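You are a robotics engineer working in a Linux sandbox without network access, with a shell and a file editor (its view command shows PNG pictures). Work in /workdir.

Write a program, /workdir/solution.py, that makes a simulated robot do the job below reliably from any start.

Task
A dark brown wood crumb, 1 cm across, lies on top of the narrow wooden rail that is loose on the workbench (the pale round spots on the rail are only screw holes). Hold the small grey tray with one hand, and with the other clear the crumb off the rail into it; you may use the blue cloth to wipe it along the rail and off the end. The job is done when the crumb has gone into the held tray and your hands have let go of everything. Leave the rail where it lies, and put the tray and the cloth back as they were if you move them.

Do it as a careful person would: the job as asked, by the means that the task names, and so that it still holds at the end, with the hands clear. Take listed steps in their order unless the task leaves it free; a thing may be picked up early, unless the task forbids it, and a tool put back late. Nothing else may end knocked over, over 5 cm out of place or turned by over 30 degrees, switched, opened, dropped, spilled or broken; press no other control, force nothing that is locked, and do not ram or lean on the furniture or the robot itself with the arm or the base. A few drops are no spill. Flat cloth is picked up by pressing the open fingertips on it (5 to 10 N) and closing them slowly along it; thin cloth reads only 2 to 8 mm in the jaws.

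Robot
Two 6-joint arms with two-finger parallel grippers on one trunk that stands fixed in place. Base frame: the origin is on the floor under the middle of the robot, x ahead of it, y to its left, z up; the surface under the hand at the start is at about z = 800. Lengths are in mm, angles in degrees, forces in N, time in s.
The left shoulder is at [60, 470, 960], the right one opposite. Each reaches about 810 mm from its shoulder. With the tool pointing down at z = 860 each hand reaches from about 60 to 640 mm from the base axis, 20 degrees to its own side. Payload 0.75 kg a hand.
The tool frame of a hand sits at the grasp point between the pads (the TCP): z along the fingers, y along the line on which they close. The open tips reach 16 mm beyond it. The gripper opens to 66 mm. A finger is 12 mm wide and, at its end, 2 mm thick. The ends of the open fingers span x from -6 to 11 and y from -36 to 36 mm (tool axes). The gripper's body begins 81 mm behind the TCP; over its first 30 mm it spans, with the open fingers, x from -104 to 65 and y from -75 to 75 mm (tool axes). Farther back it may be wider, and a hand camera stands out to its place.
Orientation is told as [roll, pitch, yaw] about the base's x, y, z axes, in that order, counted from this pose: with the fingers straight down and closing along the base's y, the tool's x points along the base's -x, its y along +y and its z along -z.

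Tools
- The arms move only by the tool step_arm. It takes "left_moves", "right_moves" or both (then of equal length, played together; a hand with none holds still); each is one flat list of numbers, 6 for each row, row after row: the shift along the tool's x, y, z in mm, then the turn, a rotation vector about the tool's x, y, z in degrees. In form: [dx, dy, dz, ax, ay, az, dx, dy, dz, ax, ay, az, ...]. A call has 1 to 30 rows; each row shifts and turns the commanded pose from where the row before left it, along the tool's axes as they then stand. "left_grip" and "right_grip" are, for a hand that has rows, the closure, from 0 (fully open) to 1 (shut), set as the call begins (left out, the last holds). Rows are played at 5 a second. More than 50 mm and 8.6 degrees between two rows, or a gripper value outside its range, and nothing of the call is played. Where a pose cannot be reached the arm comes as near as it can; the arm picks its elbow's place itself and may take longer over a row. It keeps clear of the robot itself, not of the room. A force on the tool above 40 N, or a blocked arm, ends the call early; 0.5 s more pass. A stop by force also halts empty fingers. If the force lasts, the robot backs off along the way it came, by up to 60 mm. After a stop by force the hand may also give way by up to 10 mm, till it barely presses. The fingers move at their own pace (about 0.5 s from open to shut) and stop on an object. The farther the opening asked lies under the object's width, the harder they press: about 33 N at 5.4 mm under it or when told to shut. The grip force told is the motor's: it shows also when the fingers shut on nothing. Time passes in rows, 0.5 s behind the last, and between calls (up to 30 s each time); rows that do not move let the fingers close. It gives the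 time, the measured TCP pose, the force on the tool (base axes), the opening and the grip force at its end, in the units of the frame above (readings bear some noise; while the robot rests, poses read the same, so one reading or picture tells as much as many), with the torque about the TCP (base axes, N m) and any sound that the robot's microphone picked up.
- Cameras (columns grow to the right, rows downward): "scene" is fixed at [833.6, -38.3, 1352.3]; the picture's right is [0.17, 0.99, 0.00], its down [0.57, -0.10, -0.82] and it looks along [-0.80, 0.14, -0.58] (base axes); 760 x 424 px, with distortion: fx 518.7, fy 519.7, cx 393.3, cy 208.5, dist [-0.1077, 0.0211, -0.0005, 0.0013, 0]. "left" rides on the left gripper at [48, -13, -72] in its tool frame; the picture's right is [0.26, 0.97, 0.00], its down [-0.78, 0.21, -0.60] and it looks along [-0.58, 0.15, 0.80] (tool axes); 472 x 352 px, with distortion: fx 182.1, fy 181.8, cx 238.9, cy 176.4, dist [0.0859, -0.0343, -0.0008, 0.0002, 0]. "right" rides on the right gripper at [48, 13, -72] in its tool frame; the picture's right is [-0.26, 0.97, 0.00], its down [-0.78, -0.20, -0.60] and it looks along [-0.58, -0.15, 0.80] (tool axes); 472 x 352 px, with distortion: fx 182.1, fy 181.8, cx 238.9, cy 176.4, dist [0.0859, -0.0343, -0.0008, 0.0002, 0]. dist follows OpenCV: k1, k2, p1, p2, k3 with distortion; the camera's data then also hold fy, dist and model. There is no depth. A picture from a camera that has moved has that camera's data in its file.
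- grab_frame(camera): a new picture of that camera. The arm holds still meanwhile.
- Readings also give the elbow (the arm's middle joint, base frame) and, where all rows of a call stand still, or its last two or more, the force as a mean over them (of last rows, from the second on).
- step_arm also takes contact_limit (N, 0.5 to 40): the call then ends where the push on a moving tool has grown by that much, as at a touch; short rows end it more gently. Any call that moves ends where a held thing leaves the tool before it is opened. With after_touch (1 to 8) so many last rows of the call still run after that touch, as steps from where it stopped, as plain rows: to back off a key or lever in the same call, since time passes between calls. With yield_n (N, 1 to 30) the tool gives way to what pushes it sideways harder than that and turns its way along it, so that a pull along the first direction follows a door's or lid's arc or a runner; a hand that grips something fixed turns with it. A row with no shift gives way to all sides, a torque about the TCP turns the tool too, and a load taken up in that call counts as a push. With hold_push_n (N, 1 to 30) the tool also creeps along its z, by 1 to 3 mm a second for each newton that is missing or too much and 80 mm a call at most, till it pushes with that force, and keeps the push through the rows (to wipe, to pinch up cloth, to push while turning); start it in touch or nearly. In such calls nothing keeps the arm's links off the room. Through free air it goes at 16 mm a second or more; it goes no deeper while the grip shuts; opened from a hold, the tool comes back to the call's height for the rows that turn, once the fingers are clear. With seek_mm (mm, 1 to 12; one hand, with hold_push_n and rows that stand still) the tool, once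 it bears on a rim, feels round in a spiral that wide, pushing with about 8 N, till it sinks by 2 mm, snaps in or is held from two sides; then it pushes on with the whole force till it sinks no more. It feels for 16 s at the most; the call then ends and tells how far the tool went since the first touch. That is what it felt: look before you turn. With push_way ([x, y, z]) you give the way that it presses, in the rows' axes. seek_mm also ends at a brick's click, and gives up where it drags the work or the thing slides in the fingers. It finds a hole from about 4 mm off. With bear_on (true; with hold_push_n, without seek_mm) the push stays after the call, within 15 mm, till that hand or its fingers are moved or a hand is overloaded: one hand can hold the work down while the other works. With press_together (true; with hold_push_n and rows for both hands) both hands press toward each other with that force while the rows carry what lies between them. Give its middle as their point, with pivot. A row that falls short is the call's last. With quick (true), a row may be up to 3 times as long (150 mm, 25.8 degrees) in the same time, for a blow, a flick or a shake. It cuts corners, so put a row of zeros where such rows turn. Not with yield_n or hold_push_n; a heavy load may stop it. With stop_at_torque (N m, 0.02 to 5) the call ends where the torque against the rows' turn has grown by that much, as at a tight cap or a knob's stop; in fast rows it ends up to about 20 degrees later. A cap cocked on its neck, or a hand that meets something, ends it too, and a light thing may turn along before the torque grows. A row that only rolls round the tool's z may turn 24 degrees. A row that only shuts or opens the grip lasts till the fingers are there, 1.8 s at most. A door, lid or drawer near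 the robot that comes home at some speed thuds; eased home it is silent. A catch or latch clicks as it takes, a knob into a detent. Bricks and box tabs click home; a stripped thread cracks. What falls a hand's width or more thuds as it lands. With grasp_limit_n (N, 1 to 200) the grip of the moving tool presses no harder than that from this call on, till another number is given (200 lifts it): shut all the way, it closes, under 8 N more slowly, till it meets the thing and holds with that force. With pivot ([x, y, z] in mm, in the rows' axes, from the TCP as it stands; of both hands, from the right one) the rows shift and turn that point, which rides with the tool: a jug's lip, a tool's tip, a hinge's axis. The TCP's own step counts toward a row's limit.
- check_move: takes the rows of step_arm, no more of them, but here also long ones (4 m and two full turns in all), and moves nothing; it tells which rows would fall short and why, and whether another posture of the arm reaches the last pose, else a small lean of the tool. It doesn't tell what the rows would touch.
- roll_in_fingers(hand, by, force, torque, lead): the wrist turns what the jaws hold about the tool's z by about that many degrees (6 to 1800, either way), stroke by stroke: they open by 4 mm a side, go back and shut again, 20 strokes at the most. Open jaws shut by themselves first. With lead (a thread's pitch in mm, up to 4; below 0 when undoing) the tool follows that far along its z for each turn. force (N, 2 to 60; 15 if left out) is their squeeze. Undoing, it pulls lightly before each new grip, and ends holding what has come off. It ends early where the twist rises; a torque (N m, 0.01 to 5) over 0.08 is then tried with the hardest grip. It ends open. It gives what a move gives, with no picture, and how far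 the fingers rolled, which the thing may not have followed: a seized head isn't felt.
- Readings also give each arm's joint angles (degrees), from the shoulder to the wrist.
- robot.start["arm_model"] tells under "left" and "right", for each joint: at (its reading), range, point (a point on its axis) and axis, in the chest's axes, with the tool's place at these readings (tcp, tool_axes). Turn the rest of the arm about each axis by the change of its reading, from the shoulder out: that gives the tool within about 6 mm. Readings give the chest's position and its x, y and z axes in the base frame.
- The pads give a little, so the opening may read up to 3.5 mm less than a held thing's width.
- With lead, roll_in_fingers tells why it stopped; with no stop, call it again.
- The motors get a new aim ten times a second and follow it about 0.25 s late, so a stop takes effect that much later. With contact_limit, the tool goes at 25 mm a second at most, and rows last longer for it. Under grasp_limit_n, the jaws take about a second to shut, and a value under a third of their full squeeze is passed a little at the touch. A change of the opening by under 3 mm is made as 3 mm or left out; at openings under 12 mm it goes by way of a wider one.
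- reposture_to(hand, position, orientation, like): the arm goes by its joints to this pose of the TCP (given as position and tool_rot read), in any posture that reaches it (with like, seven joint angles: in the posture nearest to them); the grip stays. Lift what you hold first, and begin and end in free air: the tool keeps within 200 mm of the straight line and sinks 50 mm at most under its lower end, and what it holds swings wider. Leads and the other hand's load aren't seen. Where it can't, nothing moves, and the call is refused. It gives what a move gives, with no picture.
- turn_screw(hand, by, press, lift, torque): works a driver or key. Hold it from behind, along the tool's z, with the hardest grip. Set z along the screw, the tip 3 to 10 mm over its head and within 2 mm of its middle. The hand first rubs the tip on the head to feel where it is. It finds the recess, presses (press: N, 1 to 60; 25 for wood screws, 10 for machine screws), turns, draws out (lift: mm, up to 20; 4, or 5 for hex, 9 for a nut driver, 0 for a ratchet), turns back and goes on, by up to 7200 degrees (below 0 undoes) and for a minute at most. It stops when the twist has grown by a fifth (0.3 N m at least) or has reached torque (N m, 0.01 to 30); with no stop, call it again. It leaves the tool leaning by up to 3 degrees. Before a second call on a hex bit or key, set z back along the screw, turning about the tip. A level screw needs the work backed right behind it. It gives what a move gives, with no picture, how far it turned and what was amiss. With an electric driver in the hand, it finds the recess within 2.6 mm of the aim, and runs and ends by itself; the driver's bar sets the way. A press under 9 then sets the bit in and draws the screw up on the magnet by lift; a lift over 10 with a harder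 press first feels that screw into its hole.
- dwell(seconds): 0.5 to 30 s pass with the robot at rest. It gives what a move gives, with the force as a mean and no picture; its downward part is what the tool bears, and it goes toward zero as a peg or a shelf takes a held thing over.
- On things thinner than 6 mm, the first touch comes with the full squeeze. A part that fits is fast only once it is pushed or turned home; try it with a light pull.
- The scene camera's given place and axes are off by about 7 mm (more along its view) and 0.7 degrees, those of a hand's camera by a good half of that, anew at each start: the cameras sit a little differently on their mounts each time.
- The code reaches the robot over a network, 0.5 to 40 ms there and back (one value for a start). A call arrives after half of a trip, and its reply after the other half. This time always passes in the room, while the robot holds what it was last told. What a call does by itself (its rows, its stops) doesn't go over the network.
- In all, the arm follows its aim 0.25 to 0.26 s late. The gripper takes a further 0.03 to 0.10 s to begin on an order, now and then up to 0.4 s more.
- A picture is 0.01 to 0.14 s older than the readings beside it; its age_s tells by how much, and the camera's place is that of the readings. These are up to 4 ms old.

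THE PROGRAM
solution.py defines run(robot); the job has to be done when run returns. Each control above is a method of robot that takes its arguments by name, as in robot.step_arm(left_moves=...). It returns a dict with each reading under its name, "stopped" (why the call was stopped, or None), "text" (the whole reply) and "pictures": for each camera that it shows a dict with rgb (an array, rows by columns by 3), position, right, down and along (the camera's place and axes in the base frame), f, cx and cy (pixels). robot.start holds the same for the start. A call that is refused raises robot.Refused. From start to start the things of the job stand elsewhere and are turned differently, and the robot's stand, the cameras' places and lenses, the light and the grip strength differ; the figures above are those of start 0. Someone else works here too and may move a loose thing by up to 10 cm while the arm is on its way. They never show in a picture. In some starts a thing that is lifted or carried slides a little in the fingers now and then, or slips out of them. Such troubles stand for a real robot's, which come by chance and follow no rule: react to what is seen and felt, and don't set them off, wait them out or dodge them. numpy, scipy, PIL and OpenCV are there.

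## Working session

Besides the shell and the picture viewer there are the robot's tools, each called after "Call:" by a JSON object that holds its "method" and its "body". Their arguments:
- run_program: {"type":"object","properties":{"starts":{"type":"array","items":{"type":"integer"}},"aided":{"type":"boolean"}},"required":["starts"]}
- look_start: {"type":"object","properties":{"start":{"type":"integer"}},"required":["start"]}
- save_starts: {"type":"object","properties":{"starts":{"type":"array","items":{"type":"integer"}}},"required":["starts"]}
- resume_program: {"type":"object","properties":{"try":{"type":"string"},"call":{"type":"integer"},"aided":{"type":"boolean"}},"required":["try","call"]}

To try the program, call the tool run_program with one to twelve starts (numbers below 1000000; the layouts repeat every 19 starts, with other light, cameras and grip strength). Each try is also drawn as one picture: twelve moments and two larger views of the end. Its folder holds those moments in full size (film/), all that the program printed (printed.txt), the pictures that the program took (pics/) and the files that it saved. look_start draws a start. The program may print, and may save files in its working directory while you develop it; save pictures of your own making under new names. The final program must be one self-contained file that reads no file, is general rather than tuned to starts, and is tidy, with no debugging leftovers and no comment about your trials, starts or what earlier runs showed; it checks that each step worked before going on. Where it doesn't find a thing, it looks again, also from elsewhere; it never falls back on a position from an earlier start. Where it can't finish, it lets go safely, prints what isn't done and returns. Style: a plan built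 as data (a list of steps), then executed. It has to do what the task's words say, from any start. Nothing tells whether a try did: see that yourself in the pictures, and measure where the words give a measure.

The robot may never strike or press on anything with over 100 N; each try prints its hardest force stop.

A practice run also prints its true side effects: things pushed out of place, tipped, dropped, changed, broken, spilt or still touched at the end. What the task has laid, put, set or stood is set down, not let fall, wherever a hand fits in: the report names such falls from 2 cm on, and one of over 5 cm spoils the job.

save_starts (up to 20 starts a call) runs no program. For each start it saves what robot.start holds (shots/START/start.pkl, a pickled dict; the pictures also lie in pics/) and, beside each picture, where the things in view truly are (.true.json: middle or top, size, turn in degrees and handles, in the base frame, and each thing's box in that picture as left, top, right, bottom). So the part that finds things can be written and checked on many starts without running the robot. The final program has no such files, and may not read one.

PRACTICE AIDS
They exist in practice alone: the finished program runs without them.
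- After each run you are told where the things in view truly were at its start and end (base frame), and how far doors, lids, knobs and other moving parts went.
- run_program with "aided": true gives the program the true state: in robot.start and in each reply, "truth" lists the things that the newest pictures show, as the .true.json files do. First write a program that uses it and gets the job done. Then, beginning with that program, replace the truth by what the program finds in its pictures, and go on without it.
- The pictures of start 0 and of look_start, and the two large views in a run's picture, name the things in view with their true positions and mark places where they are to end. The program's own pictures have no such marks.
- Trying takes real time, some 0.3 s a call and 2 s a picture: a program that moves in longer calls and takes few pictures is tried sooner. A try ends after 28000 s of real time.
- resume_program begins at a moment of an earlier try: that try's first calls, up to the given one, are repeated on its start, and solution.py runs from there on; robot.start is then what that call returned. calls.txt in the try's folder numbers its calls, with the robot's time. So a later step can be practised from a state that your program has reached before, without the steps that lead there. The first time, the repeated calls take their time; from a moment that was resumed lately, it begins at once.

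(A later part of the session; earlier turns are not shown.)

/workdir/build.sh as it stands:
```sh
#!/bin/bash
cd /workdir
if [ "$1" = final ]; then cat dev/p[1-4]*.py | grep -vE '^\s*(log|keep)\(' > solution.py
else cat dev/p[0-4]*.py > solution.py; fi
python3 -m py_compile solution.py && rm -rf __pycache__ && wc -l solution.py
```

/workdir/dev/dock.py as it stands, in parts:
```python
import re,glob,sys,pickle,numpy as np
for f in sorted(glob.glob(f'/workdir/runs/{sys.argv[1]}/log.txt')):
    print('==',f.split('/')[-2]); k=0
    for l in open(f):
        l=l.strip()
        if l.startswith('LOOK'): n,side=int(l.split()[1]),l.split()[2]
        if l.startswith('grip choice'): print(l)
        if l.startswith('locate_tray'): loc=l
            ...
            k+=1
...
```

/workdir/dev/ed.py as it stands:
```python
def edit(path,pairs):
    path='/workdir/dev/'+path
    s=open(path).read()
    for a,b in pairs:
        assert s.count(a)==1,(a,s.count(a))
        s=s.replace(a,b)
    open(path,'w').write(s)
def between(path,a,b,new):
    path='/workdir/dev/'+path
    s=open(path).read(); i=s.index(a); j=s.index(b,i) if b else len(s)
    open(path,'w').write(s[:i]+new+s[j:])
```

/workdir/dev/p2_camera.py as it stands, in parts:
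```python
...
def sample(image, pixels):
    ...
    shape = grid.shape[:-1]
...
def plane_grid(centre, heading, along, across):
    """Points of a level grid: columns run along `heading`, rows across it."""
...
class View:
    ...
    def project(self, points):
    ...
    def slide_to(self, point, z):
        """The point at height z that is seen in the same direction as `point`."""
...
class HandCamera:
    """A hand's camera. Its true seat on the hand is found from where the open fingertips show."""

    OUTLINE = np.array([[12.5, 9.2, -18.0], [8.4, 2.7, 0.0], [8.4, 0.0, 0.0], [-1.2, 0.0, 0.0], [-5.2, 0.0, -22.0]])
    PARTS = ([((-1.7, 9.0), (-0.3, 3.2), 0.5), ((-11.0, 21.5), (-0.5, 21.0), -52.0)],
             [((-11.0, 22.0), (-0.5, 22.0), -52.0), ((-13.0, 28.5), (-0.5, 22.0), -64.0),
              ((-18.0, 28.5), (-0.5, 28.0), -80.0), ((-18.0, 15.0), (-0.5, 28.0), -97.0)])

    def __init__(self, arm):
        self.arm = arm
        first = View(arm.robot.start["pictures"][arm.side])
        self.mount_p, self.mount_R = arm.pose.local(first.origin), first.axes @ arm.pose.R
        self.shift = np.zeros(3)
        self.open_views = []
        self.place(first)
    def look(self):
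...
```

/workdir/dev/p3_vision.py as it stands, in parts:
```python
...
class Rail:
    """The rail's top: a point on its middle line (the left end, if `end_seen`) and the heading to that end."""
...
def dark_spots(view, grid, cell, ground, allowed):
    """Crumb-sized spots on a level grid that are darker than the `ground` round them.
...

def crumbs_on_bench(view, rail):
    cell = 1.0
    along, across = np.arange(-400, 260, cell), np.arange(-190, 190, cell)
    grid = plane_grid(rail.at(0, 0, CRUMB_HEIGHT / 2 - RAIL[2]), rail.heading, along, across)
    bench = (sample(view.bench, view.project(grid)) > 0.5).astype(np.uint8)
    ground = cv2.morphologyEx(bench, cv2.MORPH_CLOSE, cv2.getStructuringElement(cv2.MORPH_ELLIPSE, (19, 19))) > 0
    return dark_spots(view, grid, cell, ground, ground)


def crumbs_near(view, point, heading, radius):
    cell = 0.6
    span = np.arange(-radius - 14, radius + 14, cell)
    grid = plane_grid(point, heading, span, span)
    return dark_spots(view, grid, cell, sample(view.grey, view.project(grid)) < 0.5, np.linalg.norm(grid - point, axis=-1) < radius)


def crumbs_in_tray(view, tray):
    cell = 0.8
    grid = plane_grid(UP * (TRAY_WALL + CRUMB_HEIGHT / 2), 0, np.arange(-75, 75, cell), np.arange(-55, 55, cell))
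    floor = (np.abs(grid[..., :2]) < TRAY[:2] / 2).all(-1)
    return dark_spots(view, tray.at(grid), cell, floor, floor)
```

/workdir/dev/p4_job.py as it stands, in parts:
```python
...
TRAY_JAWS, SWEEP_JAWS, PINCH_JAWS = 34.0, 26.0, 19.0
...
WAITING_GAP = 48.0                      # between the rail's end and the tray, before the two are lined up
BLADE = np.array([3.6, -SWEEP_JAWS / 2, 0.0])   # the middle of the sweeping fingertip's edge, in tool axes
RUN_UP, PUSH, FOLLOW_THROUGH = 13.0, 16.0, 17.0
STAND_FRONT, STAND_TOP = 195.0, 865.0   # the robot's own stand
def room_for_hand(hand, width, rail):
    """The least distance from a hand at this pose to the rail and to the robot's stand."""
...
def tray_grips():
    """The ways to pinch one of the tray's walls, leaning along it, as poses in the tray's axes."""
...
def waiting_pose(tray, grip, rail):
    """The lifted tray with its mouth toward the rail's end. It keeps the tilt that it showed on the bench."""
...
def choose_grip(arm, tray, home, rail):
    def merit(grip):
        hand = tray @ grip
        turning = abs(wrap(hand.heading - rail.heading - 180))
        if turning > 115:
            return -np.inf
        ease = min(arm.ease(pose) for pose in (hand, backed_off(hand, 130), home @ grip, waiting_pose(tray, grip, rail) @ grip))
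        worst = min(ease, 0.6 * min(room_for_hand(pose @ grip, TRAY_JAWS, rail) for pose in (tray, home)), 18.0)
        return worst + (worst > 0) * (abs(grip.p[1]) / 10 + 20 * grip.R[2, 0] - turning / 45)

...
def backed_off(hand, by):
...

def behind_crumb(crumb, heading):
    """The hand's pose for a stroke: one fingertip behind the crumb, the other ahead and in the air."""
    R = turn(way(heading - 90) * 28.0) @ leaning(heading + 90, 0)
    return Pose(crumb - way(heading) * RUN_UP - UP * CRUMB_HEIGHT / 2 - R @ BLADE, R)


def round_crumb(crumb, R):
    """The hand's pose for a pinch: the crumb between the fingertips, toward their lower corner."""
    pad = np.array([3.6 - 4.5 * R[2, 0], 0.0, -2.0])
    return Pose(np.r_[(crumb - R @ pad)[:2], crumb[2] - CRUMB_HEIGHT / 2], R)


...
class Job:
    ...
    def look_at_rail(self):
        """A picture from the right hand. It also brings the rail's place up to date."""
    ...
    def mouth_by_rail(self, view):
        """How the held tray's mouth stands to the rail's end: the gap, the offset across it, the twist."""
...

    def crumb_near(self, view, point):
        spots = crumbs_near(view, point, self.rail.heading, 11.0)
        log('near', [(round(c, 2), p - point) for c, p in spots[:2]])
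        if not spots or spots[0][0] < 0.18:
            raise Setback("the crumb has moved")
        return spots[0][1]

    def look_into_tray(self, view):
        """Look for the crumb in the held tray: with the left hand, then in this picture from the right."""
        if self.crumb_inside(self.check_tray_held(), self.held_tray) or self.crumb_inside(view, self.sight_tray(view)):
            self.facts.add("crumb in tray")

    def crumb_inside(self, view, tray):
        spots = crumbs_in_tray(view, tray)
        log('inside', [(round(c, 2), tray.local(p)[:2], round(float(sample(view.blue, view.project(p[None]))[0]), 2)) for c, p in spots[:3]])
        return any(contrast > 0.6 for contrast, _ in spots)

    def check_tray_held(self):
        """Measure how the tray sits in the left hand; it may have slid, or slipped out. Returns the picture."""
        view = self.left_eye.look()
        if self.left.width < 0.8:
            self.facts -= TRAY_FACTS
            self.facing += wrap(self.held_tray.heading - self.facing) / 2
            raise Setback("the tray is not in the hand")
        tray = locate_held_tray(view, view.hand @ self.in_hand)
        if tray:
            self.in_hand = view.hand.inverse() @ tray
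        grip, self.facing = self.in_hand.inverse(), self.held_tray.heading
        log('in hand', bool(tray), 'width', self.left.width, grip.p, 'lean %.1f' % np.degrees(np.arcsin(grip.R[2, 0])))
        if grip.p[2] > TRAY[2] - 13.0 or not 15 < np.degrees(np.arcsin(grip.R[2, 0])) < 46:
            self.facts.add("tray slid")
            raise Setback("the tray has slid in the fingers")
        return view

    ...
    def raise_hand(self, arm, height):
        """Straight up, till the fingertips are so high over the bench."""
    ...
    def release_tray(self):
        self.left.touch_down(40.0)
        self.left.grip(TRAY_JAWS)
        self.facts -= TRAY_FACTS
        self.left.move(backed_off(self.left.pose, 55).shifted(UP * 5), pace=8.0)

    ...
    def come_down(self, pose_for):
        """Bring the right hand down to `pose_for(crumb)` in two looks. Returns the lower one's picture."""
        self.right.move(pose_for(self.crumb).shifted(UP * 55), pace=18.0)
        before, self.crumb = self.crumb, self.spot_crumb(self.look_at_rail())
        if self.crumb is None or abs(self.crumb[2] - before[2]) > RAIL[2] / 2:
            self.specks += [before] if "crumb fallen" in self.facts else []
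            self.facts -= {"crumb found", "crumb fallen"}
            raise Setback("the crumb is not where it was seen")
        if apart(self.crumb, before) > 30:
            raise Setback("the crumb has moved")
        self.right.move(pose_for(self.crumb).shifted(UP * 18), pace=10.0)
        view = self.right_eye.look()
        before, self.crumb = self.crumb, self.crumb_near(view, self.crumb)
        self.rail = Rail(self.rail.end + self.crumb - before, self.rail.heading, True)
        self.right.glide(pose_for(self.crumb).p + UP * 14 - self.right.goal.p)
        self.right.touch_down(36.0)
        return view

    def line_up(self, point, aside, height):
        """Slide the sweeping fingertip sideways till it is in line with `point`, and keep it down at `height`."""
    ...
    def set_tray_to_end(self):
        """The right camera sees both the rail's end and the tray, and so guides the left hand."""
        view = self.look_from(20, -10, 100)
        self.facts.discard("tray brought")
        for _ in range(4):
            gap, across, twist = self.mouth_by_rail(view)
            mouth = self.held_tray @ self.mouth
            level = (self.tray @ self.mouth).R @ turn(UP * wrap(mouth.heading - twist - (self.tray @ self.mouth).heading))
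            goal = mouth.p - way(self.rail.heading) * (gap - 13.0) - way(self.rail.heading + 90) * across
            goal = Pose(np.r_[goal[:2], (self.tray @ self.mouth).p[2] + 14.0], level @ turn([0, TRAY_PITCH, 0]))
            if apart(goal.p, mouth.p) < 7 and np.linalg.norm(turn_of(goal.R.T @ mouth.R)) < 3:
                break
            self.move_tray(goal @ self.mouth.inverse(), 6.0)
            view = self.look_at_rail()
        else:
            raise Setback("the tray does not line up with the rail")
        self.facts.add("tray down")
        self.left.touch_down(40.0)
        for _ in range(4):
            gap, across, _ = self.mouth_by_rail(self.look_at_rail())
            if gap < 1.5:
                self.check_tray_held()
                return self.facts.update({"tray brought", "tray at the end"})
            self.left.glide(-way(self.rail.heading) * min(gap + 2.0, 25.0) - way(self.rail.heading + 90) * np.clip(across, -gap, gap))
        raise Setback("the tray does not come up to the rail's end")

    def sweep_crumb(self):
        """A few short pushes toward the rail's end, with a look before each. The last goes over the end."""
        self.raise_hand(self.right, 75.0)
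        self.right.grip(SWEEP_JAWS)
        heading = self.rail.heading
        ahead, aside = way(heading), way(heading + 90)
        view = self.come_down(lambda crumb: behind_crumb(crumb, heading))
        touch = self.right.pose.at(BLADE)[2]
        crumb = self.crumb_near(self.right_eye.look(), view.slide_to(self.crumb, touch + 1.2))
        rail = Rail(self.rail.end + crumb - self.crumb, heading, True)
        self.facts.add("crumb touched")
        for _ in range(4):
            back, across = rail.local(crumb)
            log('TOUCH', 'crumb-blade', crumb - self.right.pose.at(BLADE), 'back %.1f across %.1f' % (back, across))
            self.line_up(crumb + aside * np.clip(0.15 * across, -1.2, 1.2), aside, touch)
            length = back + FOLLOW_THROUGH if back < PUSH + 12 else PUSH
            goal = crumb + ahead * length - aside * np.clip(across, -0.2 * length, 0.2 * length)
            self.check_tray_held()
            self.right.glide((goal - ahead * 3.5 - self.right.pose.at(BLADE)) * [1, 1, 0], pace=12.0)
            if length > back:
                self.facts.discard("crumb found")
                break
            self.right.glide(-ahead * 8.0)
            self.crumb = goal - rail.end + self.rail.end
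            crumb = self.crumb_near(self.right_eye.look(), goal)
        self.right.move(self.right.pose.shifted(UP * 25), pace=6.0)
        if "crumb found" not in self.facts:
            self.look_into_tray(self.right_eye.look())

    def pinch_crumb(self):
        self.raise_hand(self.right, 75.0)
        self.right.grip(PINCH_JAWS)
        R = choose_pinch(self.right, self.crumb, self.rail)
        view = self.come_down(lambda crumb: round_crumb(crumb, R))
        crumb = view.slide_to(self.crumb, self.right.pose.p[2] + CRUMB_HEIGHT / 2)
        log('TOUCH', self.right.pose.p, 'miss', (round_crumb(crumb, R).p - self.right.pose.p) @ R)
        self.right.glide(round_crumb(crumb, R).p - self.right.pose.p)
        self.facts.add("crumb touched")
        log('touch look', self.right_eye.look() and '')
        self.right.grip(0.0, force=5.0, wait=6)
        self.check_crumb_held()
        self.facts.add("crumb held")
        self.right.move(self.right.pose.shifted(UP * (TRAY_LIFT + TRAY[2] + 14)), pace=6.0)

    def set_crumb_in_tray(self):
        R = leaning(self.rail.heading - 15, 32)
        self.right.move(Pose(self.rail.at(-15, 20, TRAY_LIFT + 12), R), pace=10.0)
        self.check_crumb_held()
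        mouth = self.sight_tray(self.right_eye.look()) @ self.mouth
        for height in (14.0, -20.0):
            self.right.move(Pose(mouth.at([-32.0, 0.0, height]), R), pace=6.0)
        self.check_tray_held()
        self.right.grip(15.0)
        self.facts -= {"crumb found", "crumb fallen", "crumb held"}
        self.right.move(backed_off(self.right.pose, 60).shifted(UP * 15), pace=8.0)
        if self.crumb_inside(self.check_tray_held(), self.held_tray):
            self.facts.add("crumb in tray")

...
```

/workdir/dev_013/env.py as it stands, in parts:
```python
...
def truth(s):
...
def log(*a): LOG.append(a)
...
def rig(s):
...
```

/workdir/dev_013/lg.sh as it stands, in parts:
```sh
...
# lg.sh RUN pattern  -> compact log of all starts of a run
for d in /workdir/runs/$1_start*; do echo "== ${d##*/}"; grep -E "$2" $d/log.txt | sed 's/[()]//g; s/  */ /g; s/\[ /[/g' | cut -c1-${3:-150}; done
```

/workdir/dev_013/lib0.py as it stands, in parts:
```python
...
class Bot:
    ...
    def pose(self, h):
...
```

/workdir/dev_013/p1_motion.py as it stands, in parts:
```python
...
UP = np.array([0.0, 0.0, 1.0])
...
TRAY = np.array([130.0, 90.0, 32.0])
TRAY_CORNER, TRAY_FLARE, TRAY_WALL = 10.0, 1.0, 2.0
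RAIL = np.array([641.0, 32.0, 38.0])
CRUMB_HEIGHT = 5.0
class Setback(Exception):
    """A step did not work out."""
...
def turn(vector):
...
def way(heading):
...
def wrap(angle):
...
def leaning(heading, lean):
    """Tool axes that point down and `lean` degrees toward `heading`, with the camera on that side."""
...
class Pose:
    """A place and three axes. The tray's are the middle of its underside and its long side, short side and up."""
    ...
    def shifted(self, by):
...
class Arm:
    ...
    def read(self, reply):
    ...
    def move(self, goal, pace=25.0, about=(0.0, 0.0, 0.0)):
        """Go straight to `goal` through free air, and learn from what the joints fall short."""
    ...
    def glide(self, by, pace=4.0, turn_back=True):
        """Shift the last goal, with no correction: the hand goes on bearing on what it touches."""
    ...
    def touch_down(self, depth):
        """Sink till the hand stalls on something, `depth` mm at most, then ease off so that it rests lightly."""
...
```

View /tmp/a.png

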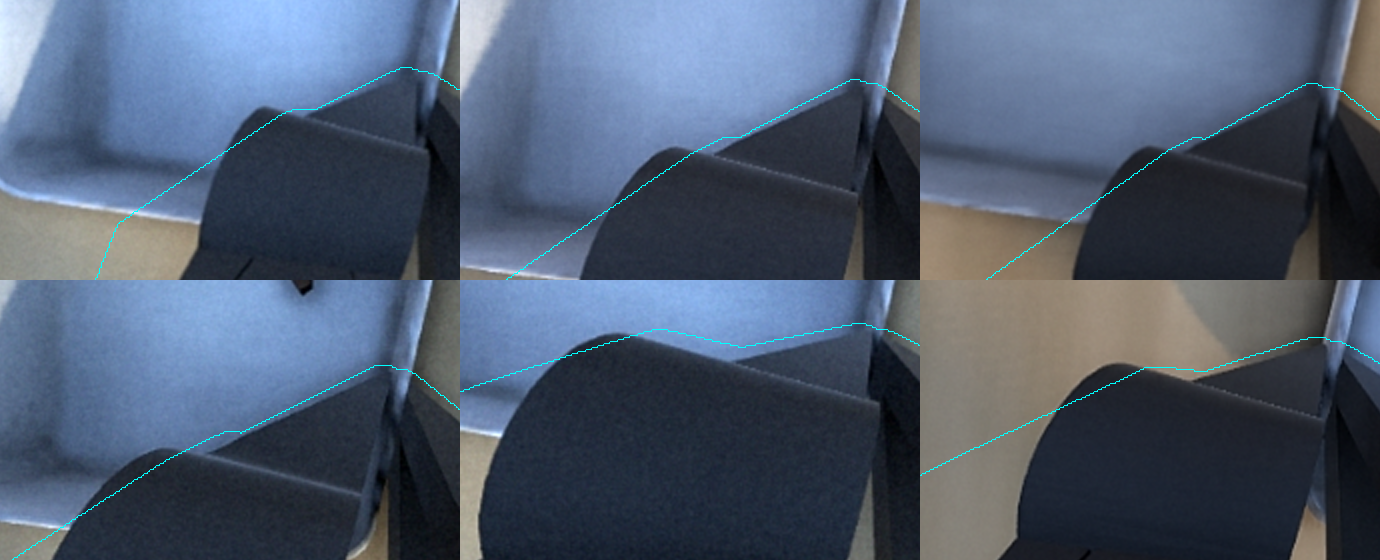

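```bash
cd /workdir; python3 - <<'E'
exec(open('/workdir/dev/ed.py').read())
edit('p2_camera.py',[("((-13.0, 28.5), (-0.5, 22.0), -64.0)","((-13.0, 29.5), (-0.5, 25.5), -64.0)"),("((-18.0, 28.5), (-0.5, 28.0), -80.0)","((-18.0, 29.5), (-0.5, 28.0), -80.0)")])
between('p3_vision.py','def crumbs_on_bench','def crumbs_near','''def covered(view, mask, grid):
    """Where a grid of 1 mm shows the pixels of `mask`, with crumb-sized holes filled in."""
    seen = (sample(mask, view.project(grid)) > 0.5).astype(np.uint8)
    return cv2.morphologyEx(seen, cv2.MORPH_CLOSE, cv2.getStructuringElement(cv2.MORPH_ELLIPSE, (19, 19))) > 0


def crumbs_on_bench(view, rail):
    grid = plane_grid(rail.at(0, 0, CRUMB_HEIGHT / 2 - RAIL[2]), rail.heading, np.arange(-400, 260.0), np.arange(-190, 190.0))
    ground = covered(view, view.bench, grid)
    return dark_spots(view, grid, 1.0, ground, ground)


''')
between('p3_vision.py','def crumbs_in_tray',None,'''def crumb_in_tray(view, tray):
    """Whether a dark brown spot shows on the tray's floor."""
    local = plane_grid(UP * (TRAY_WALL + CRUMB_HEIGHT / 2), 0, np.arange(-75, 75.0), np.arange(-55, 55.0))
    grid = tray.at(local)
    floor = (np.abs(local[..., :2]) < TRAY[:2] / 2).all(-1) & covered(view, view.blue > 0.2, grid)
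    spots = dark_spots(view, grid, 1.0, floor, floor)
    log('inside', [(round(c, 2), tray.local(p)[:2], round(float(sample(view.blue, view.project(p[None]))[0]), 2)) for c, p in spots[:3]])
    return any(contrast > 0.65 and sample(view.blue, view.project(point[None]))[0] < 0.33 for contrast, point in spots)
''')
P='p4_job.py'
between(P,'    def crumb_inside(','    def check_tray_held','')
s=open('dev/'+P).read().replace('self.crumb_inside(','crumb_in_tray('); open('dev/'+P,'w').write(s)
between(P,'def behind_crumb','def round_crumb','''def behind_crumb(crumb, rail):
    """The hand's pose for a push toward the middle of the rail's end: one fingertip behind the crumb, the other in the air."""
    back, across = rail.local(crumb)
    heading = rail.heading - np.clip(np.degrees((across - np.clip(across, -3, 3)) / max(back, 30.0)), -12, 12)
    R = turn(way(heading - 90) * 28.0) @ leaning(heading + 90, 0)
    return Pose(crumb - way(heading) * RUN_UP - UP * CRUMB_HEIGHT / 2 - R @ BLADE, R)


''')
between(P,'    def sweep_crumb(self):','    def pinch_crumb','''    def sweep_crumb(self):
        """A few short pushes toward the rail's end, with a look before each. The last goes over the end."""
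        self.raise_hand(self.right, 75.0)
        self.right.grip(SWEEP_JAWS)
        view = self.come_down(lambda crumb: behind_crumb(crumb, self.rail))
        ahead, aside = way(self.right.goal.heading - 90), way(self.right.goal.heading)
        touch = self.right.pose.at(BLADE)[2]
        crumb = self.crumb_near(self.right_eye.look(), view.slide_to(self.crumb, touch + 1.2), 11.0)
        rail = Rail(self.rail.end + crumb - self.crumb, self.rail.heading, True)
        self.facts.add("crumb touched")
        for _ in range(4):
            back, across = rail.local(crumb)
            log('TOUCH', crumb - self.right.pose.at(BLADE), 'back %.1f across %.1f' % (back, across))
            self.line_up(crumb + aside * np.clip(0.1 * across, -1.2, 1.2), aside, touch)
            self.check_tray_held()
            run_up = (crumb - self.right.pose.at(BLADE)) @ ahead
            if back < PUSH + 12:
                self.facts.discard("crumb found")
                self.right.glide(ahead * (run_up + back + FOLLOW_THROUGH), pace=12.0)
                break
            self.right.glide(ahead * (run_up + PUSH), pace=5.0)
            self.right.glide(-ahead * 9.0)
            self.crumb = crumb + ahead * PUSH - rail.end + self.rail.end
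            crumb = self.crumb_near(self.right_eye.look(), crumb + ahead * PUSH, 14.0)
        self.right.move(self.right.pose.shifted(UP * 25), pace=6.0)
        if "crumb found" not in self.facts:
            self.look_into_tray(self.right_eye.look())

''')
between(P,'''        self.facts.add("tray down")''','    def sweep_crumb','''        self.facts.add("tray down")
        self.left.touch_down(56.0)
        for _ in range(3):
            gap, across, _ = self.mouth_by_rail(self.look_at_rail())
            sideways = np.clip(across, -gap / 2, gap / 2) if gap > 5 else 0.0
            if gap > 0.5:
                self.left.glide(-way(self.rail.heading) * min(gap + 1.0, 25.0) - way(self.rail.heading + 90) * sideways)
            if gap < 5:
                self.check_tray_held()
                return self.facts.update({"tray brought", "tray at the end"})
        raise Setback("the tray does not come up to the rail's end")

''')
edit(P,[
("RUN_UP, PUSH, FOLLOW_THROUGH = 13.0, 16.0, 17.0","RUN_UP, PUSH, FOLLOW_THROUGH = 13.0, 18.0, 14.0"),
('''    def crumb_near(self, view, point):
        spots = crumbs_near(view, point, self.rail.heading, 11.0)''','''    def crumb_near(self, view, point, radius):
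        spots = crumbs_near(view, point, self.rail.heading, radius)'''),
("self.crumb_near(view, self.crumb)","self.crumb_near(view, self.crumb, 11.0)"),
("(gap - 13.0)","(gap - 16.0)"),
("        self.left.touch_down(40.0)\n        self.left.grip","        self.left.touch_down(56.0)\n        self.left.grip"),
('''        ease = min(arm.ease(pose) for pose in (hand, backed_off(hand, 130), home @ grip, waiting_pose(tray, grip, rail) @ grip))
''','''        at_rail = (waiting_pose(tray, grip, rail) @ grip).shifted(-way(rail.heading) * WAITING_GAP)
        ease = min(arm.ease(pose) for pose in (hand, backed_off(hand, 130), home @ grip, at_rail))
'''),
("rail) for pose in (tray, home)), 18.0)","rail) for pose in (tray, home)), 24.0)"),
])
E
cat > /tmp/o.py <<'E'
exec(open('/workdir/dev/env.py').read())
for s in range(19):
    T=truth(s)
    if 'screw tray' not in T: print(s,'no truth'); continue
    t=T['screw tray']; r=T['aft toe rail']; arm=rig(s)['left'].arm
    tray=Pose(np.array(t['centre'])-[0,0,16],turn(UP*t['yaw'])); rail=Rail(np.array(r['centre'])+[0,320.5,19],90,True)
    out=[]
    for grip in tray_grips():
        hand=tray@grip; turning=abs(wrap(hand.heading-270))
        if turning>115 or grip.R[2,0]<0.5: continue
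        at=(waiting_pose(tray,grip,rail)@grip).shifted([0,-48,0])
        e=[int(arm.ease(p)) for p in (hand,backed_off(hand,130),at)]
        if min(e)>0: out.append('%s%d %s r%d'%('L' if abs(grip.p[1])>40 else 'S',hand.heading,e,room_for_hand(hand,34,rail)))
    g=choose_grip(arm,tray,tray,rail)
    print(s,[int(v) for v in t['centre'][:2]],int(t['yaw']),int(r['centre'][0]),'->','L' if abs(g.p[1])>40 else 'S',int((tray@g).heading),'|',' ; '.join(out))
E
python3 /tmp/o.py
```

```text
0 [367, 100] -166 420 -> L -166 | S-76 [3, 18, 20] r1 ; L13 [31, 41, 22] r2 ; S-76 [16, 30, 30] r92 ; L13 [37, 55, 32] r0 ; L-166 [23, 8, 22] r87
1 [410, 134] 152 420 -> S -117 | S-117 [42, 52, 20] r115 ; S-117 [22, 29, 30] r91
2 [526, 69] -142 420 -> S -51 | S-51 [9, 9, 20] r51 ; S-51 [17, 24, 25] r152
3 [345, 69] 6 470 -> S -84 | S-84 [20, 34, 22] r65 ; L6 [34, 52, 29] r0 ; S-84 [6, 22, 25] r0 ; L5 [31, 42, 28] r0
4 [286, 102] 39 420 -> L -141 | L-141 [43, 45, 22] r65 ; L-141 [31, 37, 32] r61
5 [312, 17] 24 420 -> L -156 | S-66 [2, 15, 30] r37 ; L24 [31, 36, 32] r0 ; L-156 [26, 27, 22] r43
6 [567, 106] -83 470 -> L -83 | S6 [7, 25, 25] r19 ; L-83 [12, 27, 29] r146 ; S6 [27, 39, 22] r65 ; L-83 [28, 44, 28] r97
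7 [381, 132] -49 420 -> S -139 | S-139 [18, 11, 30] r50 ; S-139 [39, 38, 20] r120
8 [430, 104] -93 420 -> L -92 | L-92 [32, 46, 32] r102 ; L-93 [26, 42, 22] r103
9 [364, 63] -53 470 -> S -143 | S-143 [34, 38, 26] r112
10 [504, 97] 3 470 -> L 3 | S-87 [17, 32, 22] r102 ; L3 [25, 39, 29] r72 ; S-87 [26, 40, 25] r77 ; L2 [24, 40, 28] r0
11 [309, 93] -43 420 -> S -133 | S-133 [27, 34, 30] r25 ; S-133 [41, 51, 20] r51
12 [305, 153] -162 420 -> L -162 | L-162 [27, 21, 32] r68 ; L18 [40, 50, 22] r0 ; S-72 [10, 27, 30] r52 ; L18 [37, 54, 32] r0 ; L-162 [38, 28, 22] r108
13 [565, 155] -156 470 -> L 24 | S-65 [17, 29, 25] r103 ; L24 [14, 26, 28] r0 ; S-65 [21, 39, 22] r177 ; L24 [30, 44, 29] r47
14 [511, 113] 44 420 -> S -46 | S-46 [10, 19, 30] r140
15 [328, 136] -102 420 -> L -102 | L-102 [32, 49, 32] r121 ; S168 [27, 4, 20] r128 ; L-102 [24, 45, 22] r42
16 [368, 105] -19 420 -> S -109 | S-109 [30, 42, 30] r61 ; S-109 [30, 48, 20] r67
17 [323, 132] 24 420 -> L -156 | S-66 [5, 21, 25] r56 ; L24 [43, 50, 32] r0 ; L-156 [36, 30, 22] r119 ; L-156 [24, 20, 32] r100 ; L23 [34, 42, 22] r0
18 [365, 78] -129 470 -> L -129 | L-129 [23, 28, 24] r84 ; L-129 [37, 46, 28] r112
```

```bash
cd /workdir; ./build.sh
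```

```text
1176 solution.py
```

Call:
{"method": "run_program", "body": {"starts": [0,2,3,4,7,9,10,12,13,14], "aided": true}}

```text
start 0: the program ran to its end; ended at 141 s after 135 calls; force stops 0; side effects: none; picture: runs/015_start0/film.png
truly, at the start (base frame, mm): screw tray middle [367.0, 100.0, 816.0], turned -166.0 degrees; bung chip middle [420.0, -30.0, 840.0], turned 90.0 degrees; aft toe rail middle [420.0, -300.0, 819.0], turned 90.0 degrees; microfibre cloth middle [449.0, 401.0, 803.0], its own corners [[636.0, 256.0, 804.0], [593.0, 577.0, 803.0], [273.0, 540.0, 804.0], [315.0, 220.0, 803.0]], 100% lying open; flat pry bar middle [625.0, -131.0, 812.0], turned 90.0 degrees; battery pack middle [530.0, -390.0, 822.0], turned 180.0 degrees; toe rail screw middle [688.0, 293.0, 807.0], turned 90.0 degrees
truly, at the end (base frame, mm): screw tray middle [367.0, 98.0, 816.0], turned -166.0 degrees; bung chip middle [356.0, 71.0, 806.0], turned 106.0 degrees; aft toe rail middle [419.0, -300.0, 819.0], turned 90.0 degrees; flat pry bar middle [625.0, -131.0, 812.0], turned 90.0 degrees; spare pack release button middle [473.0, -390.0, 825.0], slid to -0.0 (shut 0.0, open 4.0); microfibre cloth middle [449.0, 401.0, 803.0], its own corners [[636.0, 256.0, 804.0], [593.0, 577.0, 803.0], [273.0, 540.0, 804.0], [315.0, 220.0, 803.0]], 100% lying open; battery pack middle [530.0, -390.0, 822.0], turned 180.0 degrees; forward toe rail middle [688.0, -352.0, 819.0], turned 90.0 degrees; battery charger middle [560.0, -535.0, 824.0], turned 90.0 degrees
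truly, parts that move: spare pack release button slides from 0 (shut) to 4 (open) mm: -0 at the start, -0 to -0 on the way, -0 at the end
Setback (bring the tray to the rail): the tray has slid in the fingers
Setback: the tray has slid in the fingers
Done: the crumb is in the tray, and the tray is back in its place.

start 2: the program ran to its end; ended at 112 s after 103 calls; force stops 0; side effects: none; picture: runs/015_start2/film.png
truly, at the start (base frame, mm): screw tray middle [526.0, 69.0, 816.0], turned -142.0 degrees; aft toe rail middle [420.0, -350.0, 819.0], turned 90.0 degrees; microfibre cloth middle [449.0, 351.0, 803.0], its own corners [[636.0, 206.0, 804.0], [593.0, 527.0, 803.0], [273.0, 490.0, 804.0], [315.0, 170.0, 803.0]], 100% lying open
truly, at the end (base frame, mm): screw tray middle [525.0, 68.0, 816.0], turned -143.0 degrees; bung chip middle [538.0, 44.0, 806.0], turned 6.0 degrees; aft toe rail middle [419.0, -350.0, 819.0], turned 90.0 degrees; toe rail screw middle [688.0, 243.0, 807.0], turned 90.0 degrees; toe rail screw middle [688.0, 12.0, 807.0], turned 90.0 degrees; flat pry bar middle [625.0, -181.0, 812.0], turned 90.0 degrees; spare pack release button middle [473.0, -440.0, 825.0], slid to -0.0 (shut 0.0, open 4.0); microfibre cloth middle [449.0, 351.0, 803.0], its own corners [[636.0, 206.0, 804.0], [593.0, 527.0, 803.0], [273.0, 490.0, 804.0], [315.0, 170.0, 803.0]], 100% lying open; long screwdriver middle [745.0, -31.0, 813.0], turned -92.0 degrees; battery pack middle [530.0, -440.0, 822.0], turned 180.0 degrees; sanding block middle [755.0, 260.0, 815.0], turned 92.0 degrees; forward toe rail middle [688.0, -402.0, 819.0], turned 90.0 degrees; toe rail screw middle [688.0, 473.0, 807.0], turned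 90.0 degrees; sponge middle [760.0, 450.0, 816.0]; battery charger middle [560.0, -585.0, 824.0], turned 90.0 degrees
truly, parts that move: spare pack release button slides from 0 (shut) to 4 (open) mm: -0 at the start, -0 to -0 on the way, -0 at the end
Done: the crumb is in the tray, and the tray is back in its place.

start 3: the program ran to its end; ended at 213 s after 209 calls; force stops 0; side effects: none; picture: runs/015_start3/film.png
truly, at the start (base frame, mm): screw tray middle [345.0, 69.0, 816.0], turned 6.0 degrees; bung chip middle [470.0, -30.0, 840.0], turned 90.0 degrees; aft toe rail middle [470.0, -300.0, 819.0], turned 90.0 degrees; microfibre cloth middle [499.0, 401.0, 803.0], its own corners [[686.0, 256.0, 804.0], [643.0, 577.0, 803.0], [323.0, 540.0, 804.0], [365.0, 220.0, 803.0]], 100% lying open; spare pack release button middle [523.0, -390.0, 825.0], slid to -0.0 (shut 0.0, open 4.0); flat pry bar middle [675.0, -131.0, 812.0], turned 90.0 degrees; battery pack middle [580.0, -390.0, 822.0], turned 180.0 degrees; toe rail screw middle [738.0, 293.0, 807.0], turned 90.0 degrees; toe rail screw middle [738.0, 62.0, 807.0], turned 90.0 degrees
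truly, at the end (base frame, mm): screw tray middle [349.0, 66.0, 816.0], turned 8.0 degrees; bung chip middle [470.0, -30.0, 840.0], turned 90.0 degrees; aft toe rail middle [470.0, -300.0, 819.0], turned 90.0 degrees; flat pry bar middle [675.0, -131.0, 812.0], turned 90.0 degrees; spare pack release button middle [523.0, -390.0, 825.0], slid to -0.0 (shut 0.0, open 4.0); battery pack middle [580.0, -390.0, 822.0], turned 180.0 degrees; microfibre cloth middle [499.0, 401.0, 803.0], its own corners [[686.0, 256.0, 804.0], [643.0, 577.0, 803.0], [323.0, 540.0, 804.0], [365.0, 220.0, 803.0]], 100% lying open; forward toe rail middle [738.0, -352.0, 819.0], turned 90.0 degrees; toe rail screw middle [738.0, 293.0, 807.0], turned 90.0 degrees; long screwdriver middle [795.0, 19.0, 813.0], turned -92.0 degrees; battery charger middle [610.0, -535.0, 824.0], turned 90.0 degrees; rubber mallet middle [845.0, -390.0, 825.0], turned 93.0 degrees
truly, parts that move: spare pack release button slides from 0 (shut) to 4 (open) mm: -0 at the start, -0 to -0 on the way, -0 at the end
Setback (bring the tray to the rail): the tray has slid in the fingers
Setback: the tray has slid in the fingers
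Setback (hold the tray against the rail's end): the right hand does not see the tray
Setback (hold the tray against the rail's end): the right hand does not see the tray
Setback (hold the tray against the rail's end): the right hand does not see the tray
Setback (hold the tray against the rail's end): the right hand does not see the tray
Setback (hold the tray against the rail's end): the right hand does not see the tray
Setback (hold the tray against the rail's end): the right hand does not see the tray
Setback (hold the tray against the rail's end): the right hand does not see the tray
Setback (hold the tray against the rail's end): the right hand does not see the tray
Setback (bring the tray to the rail): the tray has slid in the fingers
Setback: the tray has slid in the fingers
Not done: hold the tray against the rail's end; sweep the crumb into the tray; put the tray back; see that the crumb is still in the tray; clear the hands

start 4: the program ran to its end; ended at 151 s after 164 calls; force stops 0; side effects: none; picture: runs/015_start4/film.png
truly, at the start (base frame, mm): screw tray middle [286.0, 102.0, 816.0], turned 39.0 degrees; bung chip middle [420.0, -30.0, 840.0], turned 90.0 degrees; aft toe rail middle [420.0, -300.0, 819.0], turned 90.0 degrees; flat pry bar middle [625.0, -131.0, 812.0], turned 90.0 degrees; spare pack release button middle [473.0, -390.0, 825.0], slid to -0.0 (shut 0.0, open 4.0); microfibre cloth middle [449.0, 401.0, 803.0], its own corners [[636.0, 256.0, 804.0], [593.0, 577.0, 803.0], [272.0, 540.0, 804.0], [315.0, 220.0, 803.0]], 100% lying open; toe rail screw middle [688.0, 62.0, 807.0], turned 90.0 degrees; battery pack middle [530.0, -390.0, 822.0], turned -180.0 degrees
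truly, at the end (base frame, mm): screw tray middle [289.0, 97.0, 816.0], turned 40.0 degrees; bung chip middle [250.0, 68.0, 806.0], turned -129.0 degrees; aft toe rail middle [420.0, -302.0, 819.0], turned 90.0 degrees; spare pack release button middle [473.0, -390.0, 825.0], slid to -0.0 (shut 0.0, open 4.0); flat pry bar middle [625.0, -131.0, 812.0], turned 90.0 degrees; battery pack middle [530.0, -390.0, 822.0], turned -180.0 degrees; microfibre cloth middle [449.0, 401.0, 803.0], its own corners [[636.0, 256.0, 804.0], [593.0, 577.0, 803.0], [272.0, 540.0, 804.0], [315.0, 220.0, 803.0]], 100% lying open; forward toe rail middle [688.0, -352.0, 819.0], turned 90.0 degrees; toe rail screw middle [688.0, 62.0, 807.0], turned 90.0 degrees; battery charger middle [560.0, -535.0, 824.0], turned 90.0 degrees; rubber mallet middle [795.0, -390.0, 825.0], turned 93.0 degrees
truly, parts that move: spare pack release button slides from 0 (shut) to 4 (open) mm: -0 at the start, -0 to -0 on the way, -0 at the end
Setback (hold the tray against the rail's end): the right hand does not see the tray
Setback (hold the tray against the rail's end): the right hand does not see the tray
Setback (hold the tray against the rail's end): the right hand does not see the tray
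Setback (hold the tray against the rail's end): the right hand does not see the tray
Setback (hold the tray against the rail's end): the right hand does not see the tray
Setback (hold the tray against the rail's end): the right hand does not see the tray
Setback (hold the tray against the rail's end): the right hand does not see the tray
Done: the crumb is in the tray, and the tray is back in its place.

start 7: the program ran to its end; ended at 121 s after 115 calls; force stops 0; side effects: none; picture: runs/015_start7/film.png
truly, at the start (base frame, mm): screw tray middle [381.0, 132.0, 816.0], turned -49.0 degrees; bung chip middle [420.0, -30.0, 840.0], turned 90.0 degrees; aft toe rail middle [420.0, -300.0, 819.0], turned 90.0 degrees; flat pry bar middle [625.0, -131.0, 812.0], turned 90.0 degrees; microfibre cloth middle [449.0, 401.0, 803.0], its own corners [[636.0, 256.0, 804.0], [593.0, 577.0, 803.0], [273.0, 540.0, 804.0], [315.0, 220.0, 803.0]], 100% lying open; toe rail screw middle [688.0, 62.0, 807.0], turned 90.0 degrees; battery pack middle [530.0, -390.0, 822.0], turned 180.0 degrees
truly, at the end (base frame, mm): screw tray middle [383.0, 131.0, 816.0], turned -48.0 degrees; bung chip middle [346.0, 122.0, 806.0], turned 156.0 degrees; aft toe rail middle [420.0, -300.0, 819.0], turned 90.0 degrees; microfibre cloth middle [449.0, 401.0, 803.0], its own corners [[636.0, 256.0, 804.0], [593.0, 577.0, 803.0], [273.0, 540.0, 804.0], [315.0, 220.0, 803.0]], 100% lying open; flat pry bar middle [625.0, -131.0, 812.0], turned 90.0 degrees; spare pack release button middle [473.0, -390.0, 825.0], slid to -0.0 (shut 0.0, open 4.0); battery pack middle [530.0, -390.0, 822.0], turned 180.0 degrees; forward toe rail middle [688.0, -352.0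, 819.0], turned 90.0 degrees; battery charger middle [560.0, -535.0, 824.0], turned 90.0 degrees
truly, parts that move: spare pack release button slides from 0 (shut) to 4 (open) mm: -0 at the start, -0 to -0 on the way, -0 at the end
Done: the crumb is in the tray, and the tray is back in its place.

start 9: the program ran to its end; ended at 124 s after 112 calls; force stops 0; side effects: none; picture: runs/015_start9/film.png
truly, at the start (base frame, mm): screw tray middle [364.0, 63.0, 816.0], turned -53.0 degrees; bung chip middle [470.0, -80.0, 840.0], turned 90.0 degrees; aft toe rail middle [470.0, -350.0, 819.0], turned 90.0 degrees; microfibre cloth middle [499.0, 351.0, 803.0], its own corners [[686.0, 206.0, 804.0], [643.0, 527.0, 803.0], [323.0, 490.0, 804.0], [365.0, 170.0, 803.0]], 100% lying open
truly, at the end (base frame, mm): screw tray middle [363.0, 61.0, 816.0], turned -53.0 degrees; bung chip middle [337.0, 43.0, 807.0], turned 80.0 degrees; aft toe rail middle [470.0, -353.0, 819.0], turned 90.0 degrees; flat pry bar middle [675.0, -181.0, 812.0], turned 90.0 degrees; spare pack release button middle [523.0, -440.0, 825.0], slid to -0.0 (shut 0.0, open 4.0); battery pack middle [580.0, -440.0, 822.0], turned 180.0 degrees; microfibre cloth middle [499.0, 351.0, 803.0], its own corners [[686.0, 206.0, 804.0], [643.0, 527.0, 803.0], [323.0, 490.0, 804.0], [365.0, 170.0, 803.0]], 100% lying open; forward toe rail middle [738.0, -402.0, 819.0], turned 90.0 degrees; battery charger middle [610.0, -585.0, 824.0], turned 90.0 degrees
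truly, parts that move: spare pack release button slides from 0 (shut) to 4 (open) mm: -0 at the start, -0 to -0 on the way, -0 at the end
Done: the crumb is in the tray, and the tray is back in its place.

start 10: the program ran to its end; ended at 104 s after 100 calls; force stops 0; side effects: none; picture: runs/015_start10/film.png
truly, at the start (base frame, mm): screw tray middle [504.0, 97.0, 816.0], turned 3.0 degrees; aft toe rail middle [470.0, -300.0, 819.0], turned 90.0 degrees; microfibre cloth middle [499.0, 401.0, 803.0], its own corners [[686.0, 256.0, 804.0], [643.0, 577.0, 803.0], [323.0, 540.0, 804.0], [365.0, 220.0, 803.0]], 100% lying open
truly, at the end (base frame, mm): screw tray middle [506.0, 91.0, 816.0], turned 2.0 degrees; bung chip middle [503.0, 60.0, 806.0], turned -73.0 degrees; aft toe rail middle [470.0, -299.0, 819.0], turned 90.0 degrees; spare pack release button middle [523.0, -390.0, 825.0], slid to -0.0 (shut 0.0, open 4.0); flat pry bar middle [675.0, -131.0, 812.0], turned 90.0 degrees; microfibre cloth middle [499.0, 401.0, 803.0], its own corners [[686.0, 256.0, 804.0], [643.0, 577.0, 803.0], [323.0, 540.0, 804.0], [365.0, 220.0, 803.0]], 100% lying open; battery pack middle [580.0, -390.0, 822.0], turned 180.0 degrees; toe rail screw middle [738.0, 62.0, 807.0], turned 90.0 degrees; toe rail screw middle [738.0, 293.0, 807.0], turned 90.0 degrees; long screwdriver middle [795.0, 19.0, 813.0], turned -92.0 degrees; forward toe rail middle [738.0, -352.0, 819.0], turned 90.0 degrees; sanding block middle [805.0, 310.0, 815.0], turned 92.0 degrees; battery charger middle [610.0, -535.0, 824.0], turned 90.0 degrees
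truly, parts that move: spare pack release button slides from 0 (shut) to 4 (open) mm: -0 at the start, -0 to -0 on the way, -0 at the end
Done: the crumb is in the tray, and the tray is back in its place.

start 12: the program ran to its end; ended at 120 s after 107 calls; force stops 0; side effects: none; picture: runs/015_start12/film.png
truly, at the start (base frame, mm): screw tray middle [305.0, 153.0, 816.0], turned -162.0 degrees; bung chip middle [420.0, -30.0, 840.0], turned 90.0 degrees; microfibre cloth middle [449.0, 401.0, 803.0], its own corners [[636.0, 256.0, 804.0], [593.0, 577.0, 803.0], [273.0, 540.0, 804.0], [315.0, 220.0, 803.0]], 100% lying open; aft toe rail middle [420.0, -300.0, 819.0], turned 90.0 degrees; flat pry bar middle [625.0, -131.0, 812.0], turned 90.0 degrees; toe rail screw middle [688.0, 293.0, 807.0], turned 90.0 degrees
truly, at the end (base frame, mm): screw tray middle [304.0, 152.0, 816.0], turned -162.0 degrees; bung chip middle [261.0, 151.0, 806.0], turned 42.0 degrees; aft toe rail middle [419.0, -298.0, 819.0], turned 90.0 degrees; flat pry bar middle [625.0, -131.0, 812.0], turned 90.0 degrees; spare pack release button middle [473.0, -390.0, 825.0], slid to -0.0 (shut 0.0, open 4.0); microfibre cloth middle [449.0, 401.0, 803.0], its own corners [[636.0, 256.0, 804.0], [593.0, 577.0, 803.0], [273.0, 540.0, 804.0], [315.0, 220.0, 803.0]], 100% lying open; battery pack middle [530.0, -390.0, 822.0], turned 180.0 degrees; forward toe rail middle [688.0, -352.0, 819.0], turned 90.0 degrees; toe rail screw middle [688.0, 62.0, 807.0], turned 90.0 degrees; battery charger middle [560.0, -535.0, 824.0], turned 90.0 degrees; rubber mallet middle [795.0, -390.0, 825.0], turned 93.0 degrees
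truly, parts that move: spare pack release button slides from 0 (shut) to 4 (open) mm: -0 at the start, -0 to -0 on the way, -0 at the end
Done: the crumb is in the tray, and the tray is back in its place.

start 13: the program ran to its end; ended at 115 s after 105 calls; force stops 0; side effects: none; picture: runs/015_start13/film.png
truly, at the start (base frame, mm): screw tray middle [565.0, 155.0, 816.0], turned -156.0 degrees; bung chip middle [470.0, -30.0, 840.0], turned 90.0 degrees; aft toe rail middle [470.0, -300.0, 819.0], turned 90.0 degrees; microfibre cloth middle [499.0, 401.0, 803.0], its own corners [[686.0, 256.0, 804.0], [643.0, 577.0, 803.0], [323.0, 540.0, 804.0], [365.0, 220.0, 803.0]], 100% lying open; flat pry bar middle [675.0, -131.0, 812.0], turned 90.0 degrees; spare pack release button middle [523.0, -390.0, 825.0], slid to -0.0 (shut 0.0, open 4.0)
truly, at the end (base frame, mm): screw tray middle [567.0, 153.0, 816.0], turned -156.0 degrees; bung chip middle [570.0, 149.0, 806.0], turned 115.0 degrees; aft toe rail middle [470.0, -302.0, 819.0], turned 90.0 degrees; microfibre cloth middle [499.0, 401.0, 803.0], its own corners [[686.0, 256.0, 804.0], [643.0, 577.0, 803.0], [323.0, 540.0, 804.0], [365.0, 220.0, 803.0]], 100% lying open; spare pack release button middle [523.0, -390.0, 825.0], slid to -0.0 (shut 0.0, open 4.0); flat pry bar middle [675.0, -131.0, 812.0], turned 90.0 degrees; toe rail screw middle [738.0, 62.0, 807.0], turned 90.0 degrees; battery pack middle [580.0, -390.0, 822.0], turned 180.0 degrees; sanding block middle [805.0, 310.0, 815.0], turned 92.0 degrees; long screwdriver middle [795.0, 19.0, 813.0], turned -92.0 degrees; forward toe rail middle [738.0, -352.0, 819.0], turned 90.0 degrees; battery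 charger middle [610.0, -535.0, 824.0], turned 90.0 degrees; rubber mallet middle [845.0, -390.0, 825.0], turned 93.0 degrees
truly, parts that move: spare pack release button slides from 0 (shut) to 4 (open) mm: -0 at the start, -0 to -0 on the way, -0 at the end
Done: the crumb is in the tray, and the tray is back in its place.

start 14: the program ran to its end; ended at 111 s after 100 calls; force stops 0; side effects: none; picture: runs/015_start14/film.png
truly, at the start (base frame, mm): screw tray middle [511.0, 113.0, 816.0], turned 44.0 degrees; bung chip middle [420.0, -30.0, 840.0], turned 90.0 degrees; microfibre cloth middle [449.0, 401.0, 803.0], its own corners [[636.0, 256.0, 804.0], [593.0, 577.0, 803.0], [272.0, 540.0, 804.0], [315.0, 220.0, 803.0]], 100% lying open; aft toe rail middle [420.0, -300.0, 819.0], turned 90.0 degrees; flat pry bar middle [625.0, -131.0, 812.0], turned 90.0 degrees
truly, at the end (base frame, mm): screw tray middle [513.0, 109.0, 816.0], turned 44.0 degrees; bung chip middle [536.0, 92.0, 807.0], turned -10.0 degrees; aft toe rail middle [420.0, -299.0, 819.0], turned 90.0 degrees; toe rail screw middle [688.0, 293.0, 807.0], turned 90.0 degrees; spare pack release button middle [473.0, -390.0, 825.0], slid to -0.0 (shut 0.0, open 4.0); flat pry bar middle [625.0, -131.0, 812.0], turned 90.0 degrees; toe rail screw middle [688.0, 62.0, 807.0], turned 90.0 degrees; microfibre cloth middle [449.0, 401.0, 803.0], its own corners [[636.0, 256.0, 804.0], [593.0, 577.0, 803.0], [272.0, 540.0, 804.0], [315.0, 220.0, 803.0]], 100% lying open; battery pack middle [530.0, -390.0, 822.0], turned -180.0 degrees; long screwdriver middle [745.0, 19.0, 813.0], turned -92.0 degrees; forward toe rail middle [688.0, -352.0, 819.0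], turned 90.0 degrees; battery charger middle [560.0, -535.0, 824.0], turned 90.0 degrees; rubber mallet middle [795.0, -390.0, 825.0], turned 93.0 degrees
truly, parts that move: spare pack release button slides from 0 (shut) to 4 (open) mm: -0 at the start, -0 to -0 on the way, -0 at the end
Done: the crumb is in the tray, and the tray is back in its place.
```

```bash
cd /workdir; for s in 3 4; do echo == $s; grep -E 'LOOK|locate_tray|search_tray|MOUTH|STEP hold|SETB|^rail' runs/015_start$s/log.txt | sed 's/np.float64//g; s/[()]//g; s/  */ /g' | awk '/STEP hold/{f=1} f' | head -24 | cut -c1-130; done
```

```text
== 3
STEP hold the tray against the rail's end
LOOK 19 right tray [467, 125, 830] 0 1 chip [470, -30, 840] 90 0
rail [469. , 27.1, 838. ], 88.4, True
search_tray 1.01 [452. 140. 826.5] 174.0
locate_tray [0.21, 0.72] [453.3 140.8 808.4] -1.9 tilt [ 1.7 -0.9]
MOUTH gap 64.2 across 16.4 twist -0.3
LOOK 20 right tray [481, 81, 833] 0 8 chip [470, -30, 840] 90 0
rail [468.1, 27.8, 838. ], 88.5, True
search_tray 0.96 [468. 96. 830.8] 6.0
locate_tray [0.48, 0.34] [468.6 88.7 811.2] -0.9 tilt [ 0.1 -6.4]
SETBACK the right hand does not see the tray
LOOK 21 left tray [481, 81, 833] 0 8 chip [470, -30, 840] 90 0
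LOOK 22 left tray [463, 123, 828] 1 4 chip [470, -30, 840] 90 0
STEP hold the tray against the rail's end
LOOK 23 right tray [463, 122, 828] 1 4 chip [470, -30, 840] 90 0
rail [468.4, 26.9, 838. ], 88.4, True
search_tray 0.96 [452. 132. 824.5] 6.0
locate_tray [0.21, 0.3] [447.3 133.6 803.2] 4.0 tilt [-0.2 -0.6]
SETBACK the right hand does not see the tray
LOOK 24 left tray [463, 122, 828] 1 4 chip [470, -30, 840] 90 0
LOOK 25 left tray [463, 121, 831] 1 2 chip [470, -30, 840] 90 0
STEP hold the tray against the rail's end
LOOK 26 right tray [463, 121, 831] 1 3 chip [470, -30, 840] 90 0
rail [469.2, 26.3, 838. ], 88.3, True
== 4
STEP hold the tray against the rail's end
LOOK 11 right tray [432, 144, 831] 84 0 chip [420, -30, 840] 90 0
rail [421.9, 28.1, 838. ], 83.6, True
search_tray 0.73 [432. 144. 831.3] 96.0
locate_tray [0.28, 0.33] [434.6 150.5 814.5] 88.7 tilt [ 1.1 -0.1]
SETBACK the right hand does not see the tray
LOOK 12 left tray [432, 144, 831] 84 0 chip [420, -30, 840] 90 0
LOOK 13 left tray [430, 142, 837] 84 1 chip [420, -30, 840] 90 0
STEP hold the tray against the rail's end
LOOK 14 right tray [430, 142, 837] 84 1 chip [420, -30, 840] 90 0
rail [421.5, 27.8, 838. ], 83.5, True
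search_tray 0.79 [428. 144. 838.1] 96.0
locate_tray [0.29, 0.32] [433.3 148.1 821.7] 88.3 tilt [-0.1 0.4]
SETBACK the right hand does not see the tray
LOOK 15 left tray [429, 142, 837] 84 1 chip [420, -30, 840] 90 0
LOOK 16 left tray [427, 142, 834] 84 1 chip [420, -30, 840] 90 0
STEP hold the tray against the rail's end
LOOK 17 right tray [426, 143, 835] 83 1 chip [420, -30, 840] 90 0
rail [421.4, 28. , 838. ], 83.5, True
search_tray 0.79 [424. 144. 835.1] 96.0
locate_tray [0.28, 0.34] [429.5 150.1 818.9] 87.3 tilt [0.4 0.5]
SETBACK the right hand does not see the tray
LOOK 18 left tray [426, 143, 835] 83 1 chip [420, -30, 840] 90 0
LOOK 19 left tray [427, 143, 836] 84 1 chip [420, -30, 840] 90 0
```

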